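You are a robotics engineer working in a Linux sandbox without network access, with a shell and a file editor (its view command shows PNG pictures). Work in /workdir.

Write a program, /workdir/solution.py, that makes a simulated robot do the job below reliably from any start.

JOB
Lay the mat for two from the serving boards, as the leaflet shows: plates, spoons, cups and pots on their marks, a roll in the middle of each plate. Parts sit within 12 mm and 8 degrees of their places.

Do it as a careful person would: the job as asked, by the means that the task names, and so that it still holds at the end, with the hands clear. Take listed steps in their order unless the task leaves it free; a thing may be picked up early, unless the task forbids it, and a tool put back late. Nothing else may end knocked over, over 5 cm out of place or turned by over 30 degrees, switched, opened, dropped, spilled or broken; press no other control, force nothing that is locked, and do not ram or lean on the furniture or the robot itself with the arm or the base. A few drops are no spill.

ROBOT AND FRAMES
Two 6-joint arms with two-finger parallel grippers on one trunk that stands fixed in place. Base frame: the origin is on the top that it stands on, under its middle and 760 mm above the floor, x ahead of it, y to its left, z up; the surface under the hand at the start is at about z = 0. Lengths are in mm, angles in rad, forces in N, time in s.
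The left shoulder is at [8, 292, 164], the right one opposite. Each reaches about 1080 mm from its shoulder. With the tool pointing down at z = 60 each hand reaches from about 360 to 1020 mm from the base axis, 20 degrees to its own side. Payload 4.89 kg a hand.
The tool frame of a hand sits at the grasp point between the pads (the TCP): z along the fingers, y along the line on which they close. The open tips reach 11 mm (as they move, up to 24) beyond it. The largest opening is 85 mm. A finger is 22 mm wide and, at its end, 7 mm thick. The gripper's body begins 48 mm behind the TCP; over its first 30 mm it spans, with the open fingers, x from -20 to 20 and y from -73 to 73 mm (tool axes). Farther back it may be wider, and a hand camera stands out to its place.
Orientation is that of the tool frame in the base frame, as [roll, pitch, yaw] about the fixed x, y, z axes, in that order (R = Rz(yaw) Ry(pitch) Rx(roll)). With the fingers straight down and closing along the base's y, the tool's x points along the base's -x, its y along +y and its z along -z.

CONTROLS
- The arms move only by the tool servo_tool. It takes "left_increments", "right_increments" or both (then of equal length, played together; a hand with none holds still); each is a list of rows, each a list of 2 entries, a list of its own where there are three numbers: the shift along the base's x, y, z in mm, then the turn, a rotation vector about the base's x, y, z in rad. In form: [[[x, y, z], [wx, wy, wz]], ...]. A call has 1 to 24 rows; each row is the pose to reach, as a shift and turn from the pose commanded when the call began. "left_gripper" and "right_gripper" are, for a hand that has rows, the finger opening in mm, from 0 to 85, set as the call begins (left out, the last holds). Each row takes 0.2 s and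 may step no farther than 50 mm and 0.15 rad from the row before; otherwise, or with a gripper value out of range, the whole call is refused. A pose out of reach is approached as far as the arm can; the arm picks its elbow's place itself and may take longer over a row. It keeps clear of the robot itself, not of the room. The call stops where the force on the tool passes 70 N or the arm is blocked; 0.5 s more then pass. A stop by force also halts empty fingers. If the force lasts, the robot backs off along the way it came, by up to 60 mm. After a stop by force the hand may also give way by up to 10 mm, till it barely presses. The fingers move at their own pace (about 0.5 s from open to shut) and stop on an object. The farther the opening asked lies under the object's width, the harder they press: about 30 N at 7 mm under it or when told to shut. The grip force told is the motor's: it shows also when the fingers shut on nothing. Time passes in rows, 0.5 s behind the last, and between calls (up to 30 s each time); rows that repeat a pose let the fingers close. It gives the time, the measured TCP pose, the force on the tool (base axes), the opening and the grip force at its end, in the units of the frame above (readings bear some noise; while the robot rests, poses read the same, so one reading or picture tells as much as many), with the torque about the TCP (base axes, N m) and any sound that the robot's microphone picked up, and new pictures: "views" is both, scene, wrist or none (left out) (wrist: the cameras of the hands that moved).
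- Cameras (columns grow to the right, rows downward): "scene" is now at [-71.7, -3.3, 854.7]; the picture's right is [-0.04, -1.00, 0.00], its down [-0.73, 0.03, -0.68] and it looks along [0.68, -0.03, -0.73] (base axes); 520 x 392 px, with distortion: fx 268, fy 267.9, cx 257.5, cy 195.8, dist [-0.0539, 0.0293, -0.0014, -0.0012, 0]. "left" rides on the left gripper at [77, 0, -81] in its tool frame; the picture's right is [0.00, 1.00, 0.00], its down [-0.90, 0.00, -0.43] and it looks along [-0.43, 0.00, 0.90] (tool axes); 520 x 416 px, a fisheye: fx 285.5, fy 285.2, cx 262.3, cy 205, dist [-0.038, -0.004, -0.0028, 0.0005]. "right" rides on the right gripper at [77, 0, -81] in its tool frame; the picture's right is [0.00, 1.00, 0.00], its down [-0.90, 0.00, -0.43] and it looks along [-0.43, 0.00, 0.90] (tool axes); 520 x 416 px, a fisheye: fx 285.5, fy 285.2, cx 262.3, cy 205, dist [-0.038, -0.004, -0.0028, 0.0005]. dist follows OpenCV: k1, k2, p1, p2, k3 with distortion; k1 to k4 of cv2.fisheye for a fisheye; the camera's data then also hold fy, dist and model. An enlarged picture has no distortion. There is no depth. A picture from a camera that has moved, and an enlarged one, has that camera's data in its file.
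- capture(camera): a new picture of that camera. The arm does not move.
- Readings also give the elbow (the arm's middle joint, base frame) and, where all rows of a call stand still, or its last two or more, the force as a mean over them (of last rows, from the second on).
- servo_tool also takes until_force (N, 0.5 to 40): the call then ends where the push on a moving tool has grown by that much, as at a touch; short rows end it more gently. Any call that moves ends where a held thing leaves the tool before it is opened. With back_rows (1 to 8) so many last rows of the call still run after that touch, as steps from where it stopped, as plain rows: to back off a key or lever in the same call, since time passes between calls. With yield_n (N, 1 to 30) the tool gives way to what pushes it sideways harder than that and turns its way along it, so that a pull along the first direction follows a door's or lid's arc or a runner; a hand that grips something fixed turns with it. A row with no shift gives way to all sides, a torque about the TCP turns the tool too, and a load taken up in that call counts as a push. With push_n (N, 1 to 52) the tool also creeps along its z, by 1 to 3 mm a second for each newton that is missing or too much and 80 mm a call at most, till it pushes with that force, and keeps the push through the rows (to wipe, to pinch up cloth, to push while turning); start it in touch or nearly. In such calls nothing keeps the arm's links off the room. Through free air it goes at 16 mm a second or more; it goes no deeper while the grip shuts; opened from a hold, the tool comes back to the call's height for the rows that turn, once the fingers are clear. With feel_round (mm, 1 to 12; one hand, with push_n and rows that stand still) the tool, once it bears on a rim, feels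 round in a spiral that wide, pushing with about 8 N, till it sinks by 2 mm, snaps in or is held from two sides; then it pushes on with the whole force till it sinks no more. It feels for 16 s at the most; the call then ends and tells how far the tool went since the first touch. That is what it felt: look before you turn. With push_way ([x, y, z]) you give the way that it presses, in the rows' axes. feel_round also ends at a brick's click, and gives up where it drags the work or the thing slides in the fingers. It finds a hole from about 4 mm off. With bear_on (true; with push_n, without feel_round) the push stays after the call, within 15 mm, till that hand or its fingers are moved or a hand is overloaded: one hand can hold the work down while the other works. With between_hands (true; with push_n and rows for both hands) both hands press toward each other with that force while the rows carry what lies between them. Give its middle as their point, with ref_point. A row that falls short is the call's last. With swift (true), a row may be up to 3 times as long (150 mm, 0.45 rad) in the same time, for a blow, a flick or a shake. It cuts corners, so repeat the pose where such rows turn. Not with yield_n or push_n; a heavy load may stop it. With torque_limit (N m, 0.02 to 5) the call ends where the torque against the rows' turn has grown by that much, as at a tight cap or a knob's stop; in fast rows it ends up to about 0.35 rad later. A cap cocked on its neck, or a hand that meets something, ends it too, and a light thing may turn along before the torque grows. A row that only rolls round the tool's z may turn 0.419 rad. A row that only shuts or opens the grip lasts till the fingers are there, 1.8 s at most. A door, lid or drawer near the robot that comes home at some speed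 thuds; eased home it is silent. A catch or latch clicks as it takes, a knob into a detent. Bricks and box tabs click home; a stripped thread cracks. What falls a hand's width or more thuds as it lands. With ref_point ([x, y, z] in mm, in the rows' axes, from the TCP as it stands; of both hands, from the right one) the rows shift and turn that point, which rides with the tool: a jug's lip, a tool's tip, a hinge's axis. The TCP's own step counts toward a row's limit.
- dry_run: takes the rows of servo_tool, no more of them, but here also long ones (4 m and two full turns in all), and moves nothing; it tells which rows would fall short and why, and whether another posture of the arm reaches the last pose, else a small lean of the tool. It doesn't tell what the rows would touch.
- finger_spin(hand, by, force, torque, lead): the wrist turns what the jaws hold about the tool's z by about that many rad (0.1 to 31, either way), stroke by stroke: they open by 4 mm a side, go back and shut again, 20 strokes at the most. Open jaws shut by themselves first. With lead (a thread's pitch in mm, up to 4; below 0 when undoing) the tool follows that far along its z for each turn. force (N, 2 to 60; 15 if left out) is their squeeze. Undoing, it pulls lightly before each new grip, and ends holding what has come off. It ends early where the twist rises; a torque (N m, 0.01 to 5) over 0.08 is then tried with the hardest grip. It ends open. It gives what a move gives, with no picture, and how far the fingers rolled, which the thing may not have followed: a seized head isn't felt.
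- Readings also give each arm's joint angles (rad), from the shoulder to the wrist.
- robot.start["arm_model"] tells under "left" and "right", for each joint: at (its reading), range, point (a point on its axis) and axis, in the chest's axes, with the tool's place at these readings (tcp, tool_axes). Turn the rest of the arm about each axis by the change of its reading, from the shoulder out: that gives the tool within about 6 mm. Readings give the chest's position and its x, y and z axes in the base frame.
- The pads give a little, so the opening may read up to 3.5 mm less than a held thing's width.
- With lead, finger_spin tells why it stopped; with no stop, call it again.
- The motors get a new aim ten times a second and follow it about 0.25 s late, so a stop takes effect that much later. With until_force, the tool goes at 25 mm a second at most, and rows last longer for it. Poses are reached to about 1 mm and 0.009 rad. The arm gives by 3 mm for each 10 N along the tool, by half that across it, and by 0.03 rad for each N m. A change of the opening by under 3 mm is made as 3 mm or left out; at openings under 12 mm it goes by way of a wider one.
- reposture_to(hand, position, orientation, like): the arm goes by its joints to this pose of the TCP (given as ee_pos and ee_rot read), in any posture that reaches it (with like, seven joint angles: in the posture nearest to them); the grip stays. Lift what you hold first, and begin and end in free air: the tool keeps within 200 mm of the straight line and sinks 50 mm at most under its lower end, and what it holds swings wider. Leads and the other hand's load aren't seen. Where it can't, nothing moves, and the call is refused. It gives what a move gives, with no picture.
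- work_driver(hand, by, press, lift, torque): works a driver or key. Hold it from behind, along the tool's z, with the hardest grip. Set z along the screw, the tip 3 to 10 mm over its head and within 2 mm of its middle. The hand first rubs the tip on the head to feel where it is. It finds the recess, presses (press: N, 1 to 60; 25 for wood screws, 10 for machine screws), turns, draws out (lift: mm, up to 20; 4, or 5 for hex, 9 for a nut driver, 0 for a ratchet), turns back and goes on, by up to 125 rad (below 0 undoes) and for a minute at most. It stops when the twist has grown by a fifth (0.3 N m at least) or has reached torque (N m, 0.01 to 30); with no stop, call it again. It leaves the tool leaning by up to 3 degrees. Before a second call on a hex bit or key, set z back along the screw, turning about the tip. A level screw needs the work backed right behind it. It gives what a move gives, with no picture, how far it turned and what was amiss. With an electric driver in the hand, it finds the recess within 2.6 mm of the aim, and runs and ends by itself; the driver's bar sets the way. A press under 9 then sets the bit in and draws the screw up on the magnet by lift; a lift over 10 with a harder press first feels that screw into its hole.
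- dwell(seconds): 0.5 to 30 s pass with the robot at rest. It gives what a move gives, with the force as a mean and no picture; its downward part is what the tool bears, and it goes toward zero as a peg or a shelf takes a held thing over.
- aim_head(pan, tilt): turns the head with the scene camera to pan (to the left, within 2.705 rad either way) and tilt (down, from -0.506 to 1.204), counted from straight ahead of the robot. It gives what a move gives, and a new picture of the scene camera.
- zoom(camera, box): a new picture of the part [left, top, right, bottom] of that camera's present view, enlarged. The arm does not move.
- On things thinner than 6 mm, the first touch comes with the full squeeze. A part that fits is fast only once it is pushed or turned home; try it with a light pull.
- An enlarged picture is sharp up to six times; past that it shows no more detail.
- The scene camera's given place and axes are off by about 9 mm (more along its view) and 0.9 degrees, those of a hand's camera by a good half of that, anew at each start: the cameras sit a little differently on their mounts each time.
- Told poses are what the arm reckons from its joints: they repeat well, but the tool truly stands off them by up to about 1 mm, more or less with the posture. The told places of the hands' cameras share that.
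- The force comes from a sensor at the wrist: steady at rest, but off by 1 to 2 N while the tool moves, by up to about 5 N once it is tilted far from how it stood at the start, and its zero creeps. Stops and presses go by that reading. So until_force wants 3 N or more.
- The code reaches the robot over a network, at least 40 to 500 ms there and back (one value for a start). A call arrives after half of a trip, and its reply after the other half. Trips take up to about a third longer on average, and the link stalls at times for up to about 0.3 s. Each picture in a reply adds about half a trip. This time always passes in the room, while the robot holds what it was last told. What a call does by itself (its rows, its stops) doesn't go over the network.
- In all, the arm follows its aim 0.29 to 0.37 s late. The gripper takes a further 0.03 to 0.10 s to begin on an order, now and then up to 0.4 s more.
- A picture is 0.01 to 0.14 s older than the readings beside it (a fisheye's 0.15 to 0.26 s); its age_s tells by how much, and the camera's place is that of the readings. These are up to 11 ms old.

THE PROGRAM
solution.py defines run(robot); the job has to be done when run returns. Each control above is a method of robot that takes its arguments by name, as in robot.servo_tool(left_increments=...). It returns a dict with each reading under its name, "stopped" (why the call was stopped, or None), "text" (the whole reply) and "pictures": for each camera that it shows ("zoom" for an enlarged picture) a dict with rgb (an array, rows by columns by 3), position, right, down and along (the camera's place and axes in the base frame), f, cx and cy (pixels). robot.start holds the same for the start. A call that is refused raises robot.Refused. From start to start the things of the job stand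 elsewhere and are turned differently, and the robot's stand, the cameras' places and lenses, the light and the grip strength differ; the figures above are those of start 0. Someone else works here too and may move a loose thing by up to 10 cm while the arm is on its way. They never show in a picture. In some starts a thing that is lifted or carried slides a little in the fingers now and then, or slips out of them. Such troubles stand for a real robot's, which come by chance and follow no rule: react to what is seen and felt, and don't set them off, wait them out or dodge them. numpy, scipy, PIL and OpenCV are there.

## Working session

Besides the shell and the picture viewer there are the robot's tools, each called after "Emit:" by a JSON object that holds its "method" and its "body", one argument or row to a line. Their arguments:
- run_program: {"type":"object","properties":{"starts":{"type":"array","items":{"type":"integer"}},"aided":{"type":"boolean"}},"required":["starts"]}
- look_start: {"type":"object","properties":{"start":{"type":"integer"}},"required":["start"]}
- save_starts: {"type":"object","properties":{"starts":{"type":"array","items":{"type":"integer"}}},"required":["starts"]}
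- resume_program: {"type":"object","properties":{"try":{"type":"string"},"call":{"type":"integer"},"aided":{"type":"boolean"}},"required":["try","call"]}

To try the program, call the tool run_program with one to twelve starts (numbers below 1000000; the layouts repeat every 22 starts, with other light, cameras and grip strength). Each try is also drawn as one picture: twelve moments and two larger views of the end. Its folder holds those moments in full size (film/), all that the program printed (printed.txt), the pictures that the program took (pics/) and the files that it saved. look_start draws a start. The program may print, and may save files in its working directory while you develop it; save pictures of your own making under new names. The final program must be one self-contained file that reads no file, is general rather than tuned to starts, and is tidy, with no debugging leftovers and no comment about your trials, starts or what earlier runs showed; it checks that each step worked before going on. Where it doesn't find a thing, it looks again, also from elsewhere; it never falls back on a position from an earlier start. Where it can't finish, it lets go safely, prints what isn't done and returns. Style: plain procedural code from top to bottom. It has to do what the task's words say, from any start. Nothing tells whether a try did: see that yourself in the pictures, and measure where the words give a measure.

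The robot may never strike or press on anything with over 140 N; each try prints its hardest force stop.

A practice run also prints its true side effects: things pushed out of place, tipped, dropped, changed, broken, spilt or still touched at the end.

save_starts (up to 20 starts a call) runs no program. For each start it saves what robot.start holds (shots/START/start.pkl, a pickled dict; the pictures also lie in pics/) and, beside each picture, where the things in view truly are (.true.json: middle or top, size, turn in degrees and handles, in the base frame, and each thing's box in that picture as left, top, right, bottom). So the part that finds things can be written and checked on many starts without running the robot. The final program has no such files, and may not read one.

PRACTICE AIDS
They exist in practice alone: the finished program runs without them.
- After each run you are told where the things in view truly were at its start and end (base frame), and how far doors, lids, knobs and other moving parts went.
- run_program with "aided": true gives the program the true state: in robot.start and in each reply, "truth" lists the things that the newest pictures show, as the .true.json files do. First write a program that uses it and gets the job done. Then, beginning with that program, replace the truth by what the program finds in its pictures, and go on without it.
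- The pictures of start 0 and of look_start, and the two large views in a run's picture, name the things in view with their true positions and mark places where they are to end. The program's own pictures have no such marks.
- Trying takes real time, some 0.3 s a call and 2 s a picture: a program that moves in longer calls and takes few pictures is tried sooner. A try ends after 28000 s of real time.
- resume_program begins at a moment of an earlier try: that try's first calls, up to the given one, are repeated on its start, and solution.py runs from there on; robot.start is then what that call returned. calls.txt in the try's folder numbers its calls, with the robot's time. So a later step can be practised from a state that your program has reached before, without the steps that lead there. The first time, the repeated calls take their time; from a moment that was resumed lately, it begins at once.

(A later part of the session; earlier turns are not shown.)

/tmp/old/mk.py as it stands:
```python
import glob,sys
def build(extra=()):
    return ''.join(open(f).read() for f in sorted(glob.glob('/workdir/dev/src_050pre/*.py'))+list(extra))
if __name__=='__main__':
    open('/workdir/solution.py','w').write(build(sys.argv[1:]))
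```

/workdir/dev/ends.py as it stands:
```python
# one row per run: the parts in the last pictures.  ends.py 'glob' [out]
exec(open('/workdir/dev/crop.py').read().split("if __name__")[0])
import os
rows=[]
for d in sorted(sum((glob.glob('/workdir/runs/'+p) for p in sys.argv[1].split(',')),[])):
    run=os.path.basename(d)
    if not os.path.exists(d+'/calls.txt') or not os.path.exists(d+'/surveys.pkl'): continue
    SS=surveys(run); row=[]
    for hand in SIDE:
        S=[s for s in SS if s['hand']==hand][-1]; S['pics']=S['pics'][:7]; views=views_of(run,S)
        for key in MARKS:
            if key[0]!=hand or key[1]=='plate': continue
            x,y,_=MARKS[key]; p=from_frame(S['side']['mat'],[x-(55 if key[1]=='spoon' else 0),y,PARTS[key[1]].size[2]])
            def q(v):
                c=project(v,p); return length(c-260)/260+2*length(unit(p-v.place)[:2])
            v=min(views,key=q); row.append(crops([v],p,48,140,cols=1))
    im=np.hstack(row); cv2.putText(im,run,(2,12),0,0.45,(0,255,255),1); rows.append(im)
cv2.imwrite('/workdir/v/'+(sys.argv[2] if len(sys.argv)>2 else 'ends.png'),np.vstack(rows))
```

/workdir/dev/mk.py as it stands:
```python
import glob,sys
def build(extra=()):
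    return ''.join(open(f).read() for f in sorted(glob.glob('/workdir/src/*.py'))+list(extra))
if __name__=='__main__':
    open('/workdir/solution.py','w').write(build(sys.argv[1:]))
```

View /workdir/v/ends.png

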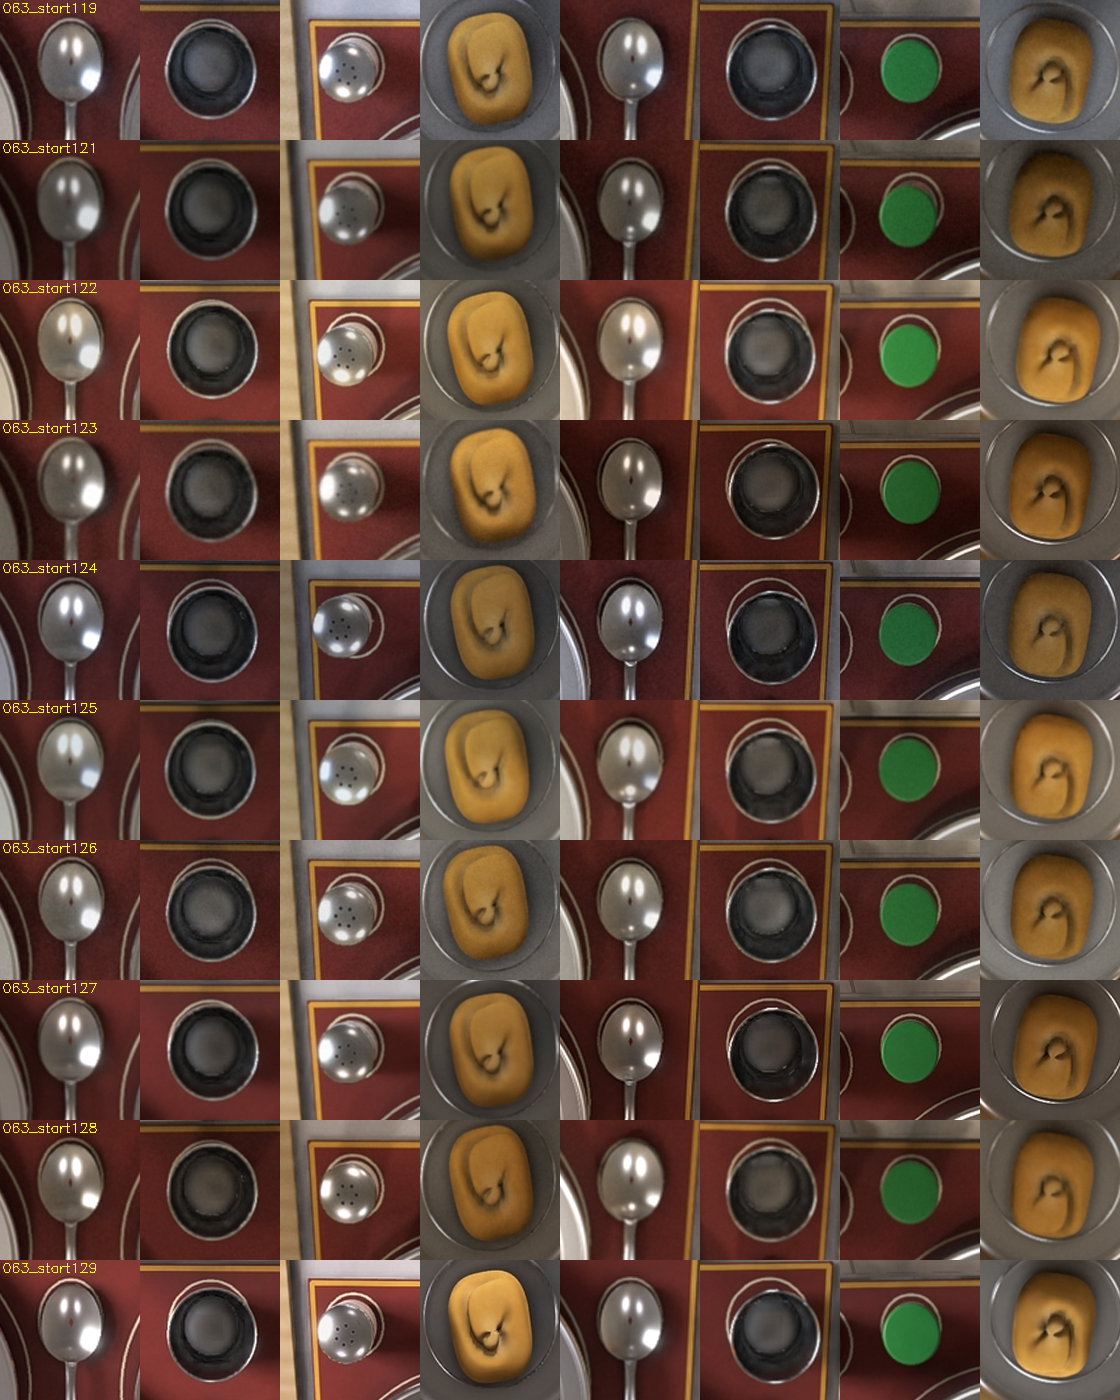

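Emit:
{"method": "run_program", "body": {
  "starts": [130,131,132,134,136,137,138,139,140,141]
}}

```text
start 130: the simulator could not run this start; take another

start 131: the program ran to its end; ended at 954 s after 427 calls; force stops 0; side effects: none; picture: runs/064_start131/film.png
truly, at the start (base frame, mm): dinner plate middle [713.0, -583.0, 22.0], turned 82.0 degrees; table spoon middle [736.0, -327.0, 14.0], turned -82.0 degrees; steel cup middle [852.0, -362.0, 44.0], turned -39.0 degrees; bread roll middle [906.0, -473.0, 26.0], turned 92.0 degrees; salt pot middle [883.0, -564.0, 45.0], turned -10.0 degrees; dinner plate middle [690.0, 463.0, 22.0], turned 90.0 degrees; table spoon middle [720.0, 305.0, 16.0], turned 180.0 degrees; steel cup middle [883.0, 294.0, 44.0], turned -13.0 degrees; bread roll middle [897.0, 392.0, 28.0], turned -3.0 degrees; toothpick pot middle [853.0, 536.0, 45.0], turned -125.0 degrees; table laying leaflet middle [535.0, -40.0, 143.0], turned 90.0 degrees; printed table mat middle [760.0, -40.0, 2.0], turned 90.0 degrees; left serving board middle [725.0, -510.0, 4.0], turned 90.0 degrees; red cloth middle [408.0, -651.0, 13.0], its own corners [[357.0, -520.0, 3.0], [331.0, -669.0, 6.0], [351.0, -742.0, 23.0], [466.0, -549.0, 21.0]], 51% lying open; right serving board middle [740.0, 430.0, 4.0], turned 90.0 degrees; bag of snacks middle [296.0, -96.0, 32.0]
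truly, at the end (base frame, mm): dinner plate middle [786.0, -224.0, 18.0], turned 97.0 degrees; table spoon middle [798.0, -76.0, 12.0], turned 180.0 degrees; steel cup middle [652.0, -77.0, 40.0], turned -11.0 degrees; bread roll middle [785.0, -223.0, 27.0], turned 91.0 degrees; salt pot middle [641.0, -316.0, 41.0], turned 6.0 degrees; dinner plate middle [788.0, 77.0, 18.0], turned -14.0 degrees; table spoon middle [799.0, 223.0, 12.0], turned -180.0 degrees; steel cup middle [652.0, 222.0, 40.0], turned -15.0 degrees; bread roll middle [786.0, 77.0, 27.0], turned 90.0 degrees; toothpick pot middle [643.0, -2.0, 41.0], turned -147.0 degrees; left serving board middle [725.0, -510.0, 4.0], turned 90.0 degrees; right serving board middle [740.0, 430.0, 4.0], turned 90.0 degrees; red cloth middle [408.0, -651.0, 13.0], its own corners [[357.0, -520.0, 3.0], [331.0, -669.0, 6.0], [351.0, -742.0, 23.0], [466.0, -549.0, 21.0]], 51% lying open
the mat is laid

start 132: the program ran to its end; ended at 728 s after 310 calls; force stops 0; side effects: none; picture: runs/064_start132/film.png
truly, at the start (base frame, mm): dinner plate middle [666.0, -550.0, 22.0], turned 90.0 degrees; table spoon middle [642.0, -387.0, 16.0], turned -7.0 degrees; steel cup middle [854.0, -560.0, 44.0], turned 164.0 degrees; bread roll middle [845.0, -485.0, 28.0], turned -180.0 degrees; salt pot middle [817.0, -645.0, 45.0], turned 102.0 degrees; dinner plate middle [638.0, 477.0, 22.0], turned 178.0 degrees; table spoon middle [720.0, 305.0, 16.0], turned 180.0 degrees; steel cup middle [883.0, 263.0, 42.0], turned -164.0 degrees; bread roll middle [870.0, 400.0, 28.0], turned 180.0 degrees; toothpick pot middle [798.0, 410.0, 45.0], turned 174.0 degrees; table laying leaflet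 middle [535.0, -40.0, 143.0], turned 90.0 degrees; left serving board middle [716.0, -516.0, 4.0], turned 90.0 degrees; printed table mat middle [760.0, -40.0, 2.0], turned 90.0 degrees; bag of snacks middle [296.0, -96.0, 32.0]; bag of rolls middle [253.0, 80.0, 30.0]; red cloth middle [408.0, -651.0, 13.0], its own corners [[357.0, -520.0, 3.0], [330.0, -669.0, 6.0], [351.0, -742.0, 23.0], [466.0, -549.0, 21.0]], 51% lying open
truly, at the end (base frame, mm): dinner plate middle [788.0, -226.0, 18.0], turned 104.0 degrees; table spoon middle [796.0, -76.0, 12.0], turned -180.0 degrees; steel cup middle [650.0, -76.0, 40.0], turned -139.0 degrees; bread roll middle [786.0, -224.0, 27.0], turned 90.0 degrees; salt pot middle [641.0, -316.0, 41.0], turned 133.0 degrees; dinner plate middle [785.0, 82.0, 18.0], turned -122.0 degrees; table spoon middle [799.0, 225.0, 12.0], turned 180.0 degrees; steel cup middle [651.0, 227.0, 40.0], turned -160.0 degrees; bread roll middle [785.0, 80.0, 27.0], turned 90.0 degrees; toothpick pot middle [642.0, 0.0, 41.0], turned 137.0 degrees; left serving board middle [716.0, -516.0, 4.0], turned 90.0 degrees; right serving board middle [740.0, 430.0, 4.0], turned 90.0 degrees; red cloth middle [408.0, -651.0, 13.0], its own corners [[357.0, -520.0, 3.0], [330.0, -669.0, 6.0], [351.0, -742.0, 23.0], [466.0, -549.0, 21.0]], 51% lying open
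the mat is laid

start 134: the program ran to its end; ended at 1000 s after 377 calls; force stops 0; side effects: none; picture: runs/064_start134/film.png
truly, at the start (base frame, mm): dinner plate middle [650.0, -559.0, 22.0], turned 89.0 degrees; table spoon middle [688.0, -343.0, 11.0], turned -4.0 degrees; steel cup middle [810.0, -650.0, 44.0], turned -2.0 degrees; bread roll middle [881.0, -511.0, 26.0], turned 97.0 degrees; salt pot middle [796.0, -398.0, 45.0], turned 110.0 degrees; dinner plate middle [690.0, 463.0, 22.0], turned 90.0 degrees; table spoon middle [722.0, 278.0, 14.0], turned 9.0 degrees; steel cup middle [886.0, 298.0, 44.0], turned 113.0 degrees; bread roll middle [870.0, 400.0, 28.0], turned 180.0 degrees; toothpick pot middle [852.0, 465.0, 45.0], turned -64.0 degrees; table laying leaflet middle [535.0, -40.0, 143.0], turned 90.0 degrees; left serving board middle [701.0, -527.0, 4.0], turned 89.0 degrees; red cloth middle [408.0, -651.0, 13.0], its own corners [[357.0, -520.0, 3.0], [330.0, -669.0, 6.0], [351.0, -742.0, 23.0], [466.0, -549.0, 21.0]], 51% lying open; bag of rolls middle [253.0, 80.0, 30.0]; printed table mat middle [760.0, -40.0, 2.0], turned 90.0 degrees; pot holder middle [292.0, 287.0, 9.0]
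truly, at the end (base frame, mm): dinner plate middle [786.0, -225.0, 18.0], turned 100.0 degrees; table spoon middle [798.0, -76.0, 12.0], turned 180.0 degrees; steel cup middle [649.0, -76.0, 40.0], turned 41.0 degrees; bread roll middle [782.0, -223.0, 27.0], turned 92.0 degrees; salt pot middle [642.0, -317.0, 41.0], turned 110.0 degrees; dinner plate middle [782.0, 79.0, 18.0], turned 0.0 degrees; table spoon middle [798.0, 223.0, 12.0], turned -180.0 degrees; steel cup middle [652.0, 223.0, 40.0], turned 113.0 degrees; bread roll middle [784.0, 78.0, 27.0], turned 90.0 degrees; toothpick pot middle [641.0, 0.0, 41.0], turned -118.0 degrees; left serving board middle [701.0, -527.0, 4.0], turned 89.0 degrees; right serving board middle [740.0, 430.0, 4.0], turned 90.0 degrees; red cloth middle [408.0, -651.0, 13.0], its own corners [[357.0, -520.0, 3.0], [330.0, -669.0, 6.0], [351.0, -742.0, 23.0], [466.0, -549.0, 21.0]], 51% lying open
the fingers missed the plate; looking again
the mat is laid

start 136: the program ran to its end; ended at 724 s after 311 calls; force stops 0; side effects: none; picture: runs/064_start136/film.png
truly, at the start (base frame, mm): dinner plate middle [675.0, -493.0, 22.0], turned 90.0 degrees; table spoon middle [705.0, -335.0, 16.0], turned 180.0 degrees; steel cup middle [855.0, -345.0, 44.0], turned 90.0 degrees; bread roll middle [855.0, -430.0, 28.0], turned -180.0 degrees; salt pot middle [847.0, -528.0, 45.0], turned 57.0 degrees; dinner plate middle [688.0, 527.0, 22.0], turned 89.0 degrees; table spoon middle [715.0, 368.0, 16.0], turned 179.0 degrees; steel cup middle [865.0, 635.0, 44.0], turned -132.0 degrees; bread roll middle [878.0, 390.0, 28.0], turned 104.0 degrees; toothpick pot middle [888.0, 535.0, 45.0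], turned -16.0 degrees; table laying leaflet middle [538.0, 2.0, 143.0], turned 90.0 degrees; left serving board middle [725.0, -460.0, 4.0], turned 90.0 degrees; right serving board middle [737.0, 493.0, 4.0], turned 89.0 degrees; printed table mat middle [760.0, 10.0, 2.0], turned 90.0 degrees
truly, at the end (base frame, mm): dinner plate middle [784.0, -175.0, 18.0], turned 90.0 degrees; table spoon middle [798.0, -25.0, 12.0], turned 180.0 degrees; steel cup middle [652.0, -26.0, 40.0], turned 122.0 degrees; bread roll middle [784.0, -175.0, 27.0], turned 90.0 degrees; salt pot middle [640.0, -266.0, 41.0], turned 78.0 degrees; dinner plate middle [783.0, 131.0, 18.0], turned -16.0 degrees; table spoon middle [798.0, 275.0, 12.0], turned 180.0 degrees; steel cup middle [652.0, 275.0, 40.0], turned -162.0 degrees; bread roll middle [784.0, 130.0, 27.0], turned 88.0 degrees; toothpick pot middle [639.0, 48.0, 41.0], turned -62.0 degrees; orange flask middle [600.0, 705.0, 124.0], turned -90.0 degrees; left serving board middle [725.0, -460.0, 4.0], turned 90.0 degrees; right serving board middle [737.0, 493.0, 4.0], turned 89.0 degrees; red cloth middle [408.0, -601.0, 13.0], its own corners [[357.0, -470.0, 3.0], [331.0, -619.0, 6.0], [351.0, -692.0, 23.0], [466.0, -499.0, 21.0]], 51% lying open
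the mat is laid

start 137: the program ran to its end; ended at 737 s after 312 calls; force stops 0; side effects: none; picture: runs/064_start137/film.png
truly, at the start (base frame, mm): dinner plate middle [646.0, -544.0, 22.0], turned -87.0 degrees; table spoon middle [691.0, -337.0, 14.0], turned -40.0 degrees; steel cup middle [829.0, -376.0, 44.0], turned -138.0 degrees; bread roll middle [882.0, -514.0, 28.0], turned -70.0 degrees; salt pot middle [847.0, -606.0, 45.0], turned -81.0 degrees; dinner plate middle [669.0, 461.0, 22.0], turned 3.0 degrees; table spoon middle [720.0, 305.0, 16.0], turned 180.0 degrees; steel cup middle [894.0, 267.0, 43.0], turned 179.0 degrees; bread roll middle [894.0, 413.0, 28.0], turned 138.0 degrees; toothpick pot middle [862.0, 534.0, 45.0], turned -93.0 degrees; table laying leaflet middle [535.0, -40.0, 143.0], turned 90.0 degrees; printed table mat middle [760.0, -40.0, 2.0], turned 90.0 degrees; left serving board middle [725.0, -510.0, 4.0], turned 90.0 degrees; red cloth middle [408.0, -651.0, 13.0], its own corners [[357.0, -520.0, 3.0], [331.0, -669.0, 6.0], [351.0, -742.0, 23.0], [466.0, -549.0, 21.0]], 51% lying open; bag of snacks middle [296.0, -96.0, 32.0]; right serving board middle [740.0, 430.0, 4.0], turned 90.0 degrees
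truly, at the end (base frame, mm): dinner plate middle [785.0, -224.0, 18.0], turned 47.0 degrees; table spoon middle [799.0, -76.0, 12.0], turned 180.0 degrees; steel cup middle [652.0, -75.0, 40.0], turned -105.0 degrees; bread roll middle [787.0, -223.0, 27.0], turned 91.0 degrees; salt pot middle [643.0, -317.0, 41.0], turned -65.0 degrees; dinner plate middle [787.0, 82.0, 18.0], turned -101.0 degrees; table spoon middle [800.0, 224.0, 12.0], turned 180.0 degrees; steel cup middle [652.0, 226.0, 40.0], turned 176.0 degrees; bread roll middle [787.0, 80.0, 27.0], turned 90.0 degrees; toothpick pot middle [643.0, -1.0, 41.0], turned -116.0 degrees; left serving board middle [725.0, -510.0, 4.0], turned 90.0 degrees; right serving board middle [740.0, 430.0, 4.0], turned 90.0 degrees
the mat is laid

start 138: the program ran to its end; ended at 852 s after 356 calls; force stops 0; side effects: none; picture: runs/064_start138/film.png
truly, at the start (base frame, mm): dinner plate middle [675.0, -543.0, 22.0], turned 90.0 degrees; table spoon middle [705.0, -385.0, 16.0], turned 180.0 degrees; steel cup middle [877.0, -349.0, 43.0], turned -83.0 degrees; bread roll middle [855.0, -480.0, 28.0], turned 180.0 degrees; salt pot middle [892.0, -584.0, 45.0], turned 75.0 degrees; dinner plate middle [690.0, 463.0, 22.0], turned 90.0 degrees; table spoon middle [618.0, 274.0, 13.0], turned 14.0 degrees; steel cup middle [847.0, 273.0, 43.0], turned 77.0 degrees; bread roll middle [889.0, 369.0, 28.0], turned -139.0 degrees; toothpick pot middle [876.0, 555.0, 45.0], turned 65.0 degrees; table laying leaflet middle [535.0, -40.0, 143.0], turned 90.0 degrees; left serving board middle [725.0, -510.0, 4.0], turned 90.0 degrees; bag of rolls middle [253.0, 80.0, 30.0];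 pot holder middle [292.0, 287.0, 9.0]; red cloth middle [408.0, -651.0, 13.0], its own corners [[357.0, -520.0, 3.0], [331.0, -669.0, 6.0], [351.0, -742.0, 23.0], [466.0, -549.0, 21.0]], 51% lying open; toothpick tube middle [263.0, -211.0, 11.0], turned -44.0 degrees
truly, at the end (base frame, mm): dinner plate middle [785.0, -226.0, 18.0], turned 92.0 degrees; table spoon middle [799.0, -76.0, 12.0], turned 180.0 degrees; steel cup middle [653.0, -75.0, 40.0], turned -108.0 degrees; bread roll middle [785.0, -224.0, 27.0], turned 90.0 degrees; salt pot middle [642.0, -317.0, 41.0], turned 94.0 degrees; dinner plate middle [786.0, 79.0, 18.0], turned 134.0 degrees; table spoon middle [797.0, 224.0, 12.0], turned -180.0 degrees; steel cup middle [651.0, 227.0, 40.0], turned 73.0 degrees; bread roll middle [785.0, 78.0, 27.0], turned 91.0 degrees; toothpick pot middle [643.0, -1.0, 41.0], turned 43.0 degrees; left serving board middle [725.0, -510.0, 4.0], turned 90.0 degrees; right serving board middle [740.0, 430.0, 4.0], turned 90.0 degrees; red cloth middle [408.0, -651.0, 13.0], its own corners [[357.0, -520.0, 3.0], [331.0, -669.0, 6.0], [351.0, -742.0, 23.0], [466.0, -549.0, 21.0]], 51% lying open
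the mat is laid

start 139: the program ran to its end; ended at 866 s after 395 calls; force stops 0; side effects: none; picture: runs/064_start139/film.png
truly, at the start (base frame, mm): dinner plate middle [675.0, -543.0, 22.0], turned 90.0 degrees; table spoon middle [724.0, -324.0, 14.0], turned -68.0 degrees; steel cup middle [883.0, -368.0, 44.0], turned -157.0 degrees; bread roll middle [855.0, -480.0, 28.0], turned 180.0 degrees; salt pot middle [850.0, -546.0, 45.0], turned 175.0 degrees; dinner plate middle [690.0, 463.0, 22.0], turned 90.0 degrees; table spoon middle [720.0, 305.0, 16.0], turned 180.0 degrees; steel cup middle [906.0, 308.0, 44.0], turned -113.0 degrees; bread roll middle [919.0, 434.0, 27.0], turned 13.0 degrees; toothpick pot middle [860.0, 515.0, 45.0], turned 53.0 degrees; table laying leaflet middle [535.0, -40.0, 143.0], turned 90.0 degrees; left serving board middle [725.0, -510.0, 4.0], turned 90.0 degrees; bag of rolls middle [253.0, 80.0, 30.0]; printed table mat middle [760.0, -40.0, 2.0], turned 90.0 degrees; pot holder middle [292.0, 287.0, 9.0]; bag of snacks middle [296.0, -96.0, 32.0]
truly, at the end (base frame, mm): dinner plate middle [785.0, -223.0, 18.0], turned 106.0 degrees; table spoon middle [798.0, -76.0, 12.0], turned 180.0 degrees; steel cup middle [652.0, -75.0, 40.0], turned -131.0 degrees; bread roll middle [783.0, -223.0, 27.0], turned 88.0 degrees; salt pot middle [641.0, -317.0, 41.0], turned -173.0 degrees; dinner plate middle [785.0, 82.0, 18.0], turned -14.0 degrees; table spoon middle [799.0, 226.0, 12.0], turned -180.0 degrees; steel cup middle [653.0, 223.0, 40.0], turned -122.0 degrees; bread roll middle [785.0, 83.0, 27.0], turned 90.0 degrees; toothpick pot middle [642.0, 0.0, 41.0], turned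 34.0 degrees; left serving board middle [725.0, -510.0, 4.0], turned 90.0 degrees; right serving board middle [740.0, 430.0, 4.0], turned 90.0 degrees; red cloth middle [408.0, -651.0, 13.0], its own corners [[357.0, -520.0, 3.0], [330.0, -669.0, 6.0], [351.0, -742.0, 23.0], [466.0, -549.0, 21.0]], 51% lying open
the mat is laid

start 140: the program ran to its end; ended at 1003 s after 406 calls; force stops 0; side effects: none; picture: runs/064_start140/film.png
truly, at the start (base frame, mm): dinner plate middle [675.0, -643.0, 22.0], turned 90.0 degrees; table spoon middle [705.0, -485.0, 16.0], turned 180.0 degrees; steel cup middle [853.0, -478.0, 44.0], turned -171.0 degrees; bread roll middle [850.0, -731.0, 28.0], turned 89.0 degrees; salt pot middle [887.0, -653.0, 45.0], turned -98.0 degrees; dinner plate middle [690.0, 363.0, 22.0], turned 90.0 degrees; table spoon middle [705.0, 196.0, 16.0], turned -5.0 degrees; steel cup middle [893.0, 201.0, 44.0], turned -180.0 degrees; bread roll middle [866.0, 347.0, 28.0], turned -16.0 degrees; toothpick pot middle [858.0, 472.0, 45.0], turned -11.0 degrees; table laying leaflet middle [535.0, -140.0, 143.0], turned 90.0 degrees; printed table mat middle [760.0, -140.0, 2.0], turned 90.0 degrees; right serving board middle [740.0, 330.0, 4.0], turned 90.0 degrees; left serving board middle [725.0, -610.0, 4.0], turned 90.0 degrees; toothpick tube middle [263.0, -311.0, 11.0], turned -44.0 degrees; lid middle [249.0, -326.0, 11.0], turned -44.0 degrees
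truly, at the end (base frame, mm): dinner plate middle [785.0, -324.0, 18.0], turned 90.0 degrees; table spoon middle [799.0, -176.0, 12.0], turned 180.0 degrees; steel cup middle [652.0, -175.0, 40.0], turned -137.0 degrees; bread roll middle [785.0, -323.0, 27.0], turned 92.0 degrees; salt pot middle [642.0, -416.0, 41.0], turned -88.0 degrees; dinner plate middle [785.0, -19.0, 18.0], turned -14.0 degrees; table spoon middle [799.0, 124.0, 12.0], turned 180.0 degrees; steel cup middle [652.0, 126.0, 40.0], turned -180.0 degrees; bread roll middle [786.0, -18.0, 27.0], turned 91.0 degrees; toothpick pot middle [641.0, -101.0, 41.0], turned -58.0 degrees; orange flask middle [600.0, 555.0, 124.0], turned -90.0 degrees; left serving board middle [725.0, -610.0, 4.0], turned 90.0 degrees; right serving board middle [740.0, 330.0, 4.0], turned 90.0 degrees
the left hand was held up on its way (stopped in row 7 (left hand): the held thing left the tool; the commanded pose is now the measured one); looking again
the toothpick pot is not where it was seen; looking again
the mat is laid

start 141: the program ran to its end; ended at 960 s after 406 calls; force stops 0; side effects: none; picture: runs/064_start141/film.png
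truly, at the start (base frame, mm): dinner plate middle [650.0, -627.0, 22.0], turned -175.0 degrees; table spoon middle [704.0, -354.0, 14.0], turned -7.0 degrees; steel cup middle [884.0, -366.0, 44.0], turned 127.0 degrees; bread roll middle [866.0, -481.0, 28.0], turned 2.0 degrees; salt pot middle [886.0, -604.0, 45.0], turned 113.0 degrees; dinner plate middle [690.0, 463.0, 22.0], turned 90.0 degrees; table spoon middle [718.0, 276.0, 13.0], turned -17.0 degrees; steel cup middle [880.0, 293.0, 44.0], turned 178.0 degrees; bread roll middle [920.0, 400.0, 26.0], turned -86.0 degrees; toothpick pot middle [870.0, 480.0, 45.0], turned 90.0 degrees; table laying leaflet middle [535.0, -40.0, 143.0], turned 90.0 degrees; left serving board middle [725.0, -510.0, 4.0], turned 90.0 degrees; printed table mat middle [760.0, -40.0, 2.0], turned 90.0 degrees; right serving board middle [740.0, 430.0, 4.0], turned 90.0 degrees; pot holder middle [292.0, 287.0, 9.0]; bag of rolls middle [253.0, 80.0, 30.0]
truly, at the end (base frame, mm): dinner plate middle [785.0, -223.0, 18.0], turned -144.0 degrees; table spoon middle [799.0, -77.0, 12.0], turned 180.0 degrees; steel cup middle [651.0, -77.0, 40.0], turned 155.0 degrees; bread roll middle [785.0, -222.0, 27.0], turned 90.0 degrees; salt pot middle [642.0, -317.0, 41.0], turned 127.0 degrees; dinner plate middle [786.0, 74.0, 18.0], turned -16.0 degrees; table spoon middle [797.0, 223.0, 12.0], turned 180.0 degrees; steel cup middle [653.0, 224.0, 40.0], turned 179.0 degrees; bread roll middle [784.0, 74.0, 27.0], turned 87.0 degrees; toothpick pot middle [640.0, -2.0, 41.0], turned 52.0 degrees; orange flask middle [600.0, 655.0, 124.0], turned -90.0 degrees; left serving board middle [725.0, -510.0, 4.0], turned 90.0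 degrees; right serving board middle [740.0, 430.0, 4.0], turned 90.0 degrees; drinking bottle middle [570.0, 785.0, 117.0], turned -90.0 degrees; red cloth middle [408.0, -651.0, 13.0], its own corners [[357.0, -520.0, 3.0], [330.0, -669.0, 6.0], [351.0, -742.0, 23.0], [466.0, -549.0, 21.0]], 51% lying open
the mat is laid
```

```bash
cd /workdir && OMP_NUM_THREADS=1 timeout 400 python dev/ends.py '064_*' && python -c "
import cv2; im=cv2.imread('/workdir/v/ends.png'); cv2.imwrite('/workdir/v/ends.png',cv2.resize(im,None,fx=.7,fy=.7,interpolation=cv2.INTER_AREA))"; echo == 134; grep -B9 -A14 "TROUBLE" runs/064_start134/log.txt | grep -v "print\|locate\|cup  \|pot  \|roll  " | cut -c1-170; for s in 131 141; do echo == $s; grep "MOVE" runs/064_start$s/log.txt | cut -c1-95; done
```

```text
== 134
[65] MOVE ('right', 'plate') cost 70 [ 649.7 -558.4   21.5] -> [ 785.5 -221.7   17.5] tool [ 595.7 -652.1   37.3] [ 4.2  7.3 -5.4] [ 731.4 -315.3   33.3] [ 4.2  7.3 -5.4]
[67]     servo r 12 uf 3.5 pos [ 577.3 -685.1   72. ] F [-1.3 -0.6  0.9] w 23.5 ff 0.1 |  []
[68]     close look True [-0.5  0.1  0.1] 0.30
[69]     servo r 15 uf 3.5 pos [ 594.6 -653.2   37.5] F [-0.9 -0.5  0.5] w 23.5 ff 0.1 | stopped in row 15 (right hand): the force on the tool changed by as mu []
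[70]     servo r 4 uf None pos [ 594.6 -653.3   37.5] F [-0.9 -0.5 -0.4] w 0.0 ff 33.6 |  []
[70]     holds False 0.0 33.6 [-0.9 -0.5 -0.4] [ 9. -5. -6.]
[70]     holds False 0.0 33.6 [-0.9 -0.5 -0.4] [ 9. -5. -6.]
[71]     servo r 4 uf None pos [ 594.5 -653.3   37.6] F [-1.  -0.4  0.9] w 24.0 ff 0.0 |  []
[72] TROUBLE the fingers missed the plate
[100]      plate         [ 692.3 -515.1   21.5] yaw 1.7 tilt 0 sc 0.66    
[100]      spoon         [752.1 -72.6   9.7] yaw 179.9 tilt 0 sc 0.41    
[100] MOVE ('right', 'plate') cost 68 [ 692.3 -515.1   21.5] -> [ 785.5 -221.7   17.5] tool [ 618.1 -593.7   37.3] [ 5.8  6.1 -5.4] [ 731.4 -315.3   33.3] [ 4.2  7.3 -5.4
[102]     servo r 12 uf 3.5 pos [ 591.7 -621.1   71. ] F [-0.8 -1.3  0.8] w 24.3 ff 0.1 |  []
[103]     close look True [-1.5 -0.3  1. ] 0.38
[104]     servo r 15 uf 3.5 pos [ 618.4 -593.9   37.9] F [-1.2 -1.2  2.1] w 24.3 ff 0.0 |  []
[105]     servo r 4 uf None pos [ 618.9 -593.7   39.3] F [-0.5  0.7  3.3] w 11.9 ff 41.6 |  []
[109]     servo r 18 uf 20 pos [ 741.5 -297.8  133. ] F [ 0.3 -0.1 -1. ] w 5.9 ff 40.6 |  []
[110]     servo r 19 uf 20 pos [ 731.8 -316.1   37.2] F [ 0.4 -0.5  6.7] w 11.6 ff 42.0 |  []
== 131
[49] MOVE ('right', 'spoon') cost 106 [ 735.2 -326.5   13.9] -> [753.9 -74.3  12.5] tool [ 735.
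[74] MOVE ('right', 'cup') cost 61 [ 850.1 -363.3   44. ] -> [ 806.  -418.4   42. ] tool [ 850.
[99] MOVE ('right', 'plate') cost 70 [ 711.6 -583.1   21.5] -> [ 785.4 -222.3   17.5] tool [ 63
[135] MOVE ('left', 'plate') cost 71 [688.2 462.7  21.5] -> [785.1  77.4  17.5] tool [611.1 385
[163] MOVE ('right', 'spoon') cost 56 [753.6 -75.   10.9] -> [798.4 -76.7  12.5] tool [753.6 -7
[188] MOVE ('left', 'spoon') cost 46 [719.5 304.9  15.4] -> [798.2 223.6  12.5] tool [719.5 304
[213] MOVE ('right', 'cup') cost 29 [ 806.  -418.    43.2] -> [651.2 -76.7  40. ] tool [ 806.  
[249] MOVE ('left', 'cup') cost 26 [880.6 294.8  43.5] -> [651.  223.6  40. ] tool [880.6 294.8
[274] MOVE ('left', 'toothpick pot') cost 52 [851.5 536.8  44.2] -> [640.8  -0.8  41. ] tool [8
[300] MOVE ('right', 'salt pot') cost 29 [ 882.3 -564.8   45.9] -> [ 641.2 -317.6   41. ] tool 
[325] MOVE ('right', 'roll') cost 56 [ 905.4 -473.7   24.6] -> [ 785.1 -223.5   26.5] tool [ 90
[356] MOVE ('right', 'roll') cost 59 [ 788.2 -224.    27.2] -> [ 785.  -223.4   26.5] tool [ 78
[385] MOVE ('left', 'roll') cost 48 [895.9 391.4  26.7] -> [785.5  77.1  26.5] tool [895.9 391.
== 141
[60] MOVE ('right', 'spoon') cost 116 [ 701.9 -354.8   12.5] -> [753.9 -75.   12.5] tool [ 701.
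[97] MOVE ('right', 'plate') cost 70 [ 648.4 -627.7   21.5] -> [ 785.2 -223.    17.5] tool [ 59
[133] MOVE ('left', 'plate') cost 75 [688.7 462.8  21.5] -> [785.   77.3  17.5] tool [611.6 385
[160] MOVE ('right', 'spoon') cost 65 [752.  -75.4  11.1] -> [798.4 -77.3  12.5] tool [752.  -7
[197] MOVE ('left', 'spoon') cost 59 [717.  275.2  12. ] -> [798.2 223.5  12.5] tool [717.  275
[234] MOVE ('right', 'cup') cost 31 [ 882.7 -368.5   43.5] -> [651.2 -77.2  40. ] tool [ 882.7 
[260] MOVE ('left', 'cup') cost 25 [878.3 293.3  43. ] -> [651.  223.4  40. ] tool [878.3 293.3
[287] MOVE ('left', 'toothpick pot') cost 54 [870.  481.8  44.3] -> [640.8  -0.9  41. ] tool [8
[313] MOVE ('right', 'salt pot') cost 33 [ 884.8 -605.6   45.3] -> [ 640.9 -318.    41. ] tool 
[338] MOVE ('right', 'roll') cost 45 [ 864.6 -482.6   29.9] -> [ 784.6 -223.7   26.5] tool [ 86
[364] MOVE ('left', 'roll') cost 57 [918.9 400.   25.9] -> [784.9  75.5  26.5] tool [918.9 400.
```

View /workdir/v/ends.png

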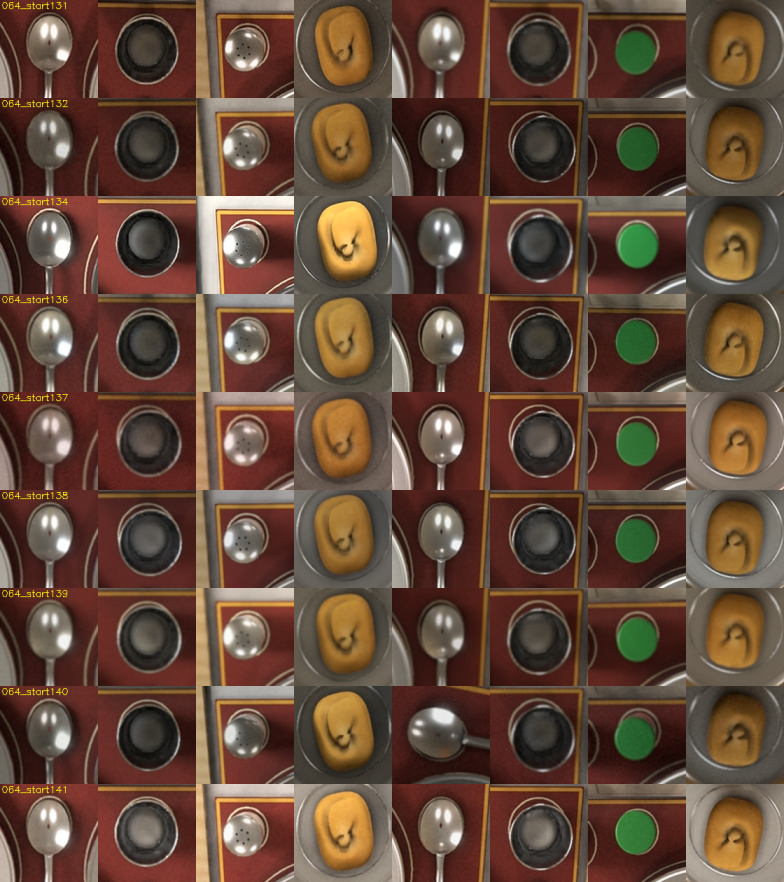

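```bash
cd /workdir && awk 'length>120' src/*.py | head; python dev/mk.py && wc -l solution.py && grep -n "_log\|open(\|pickle\|truth" solution.py | head; python -m pyflakes solution.py 2>&1 | head
```

```text
1497 solution.py
python3.13: No module named pyflakes
```

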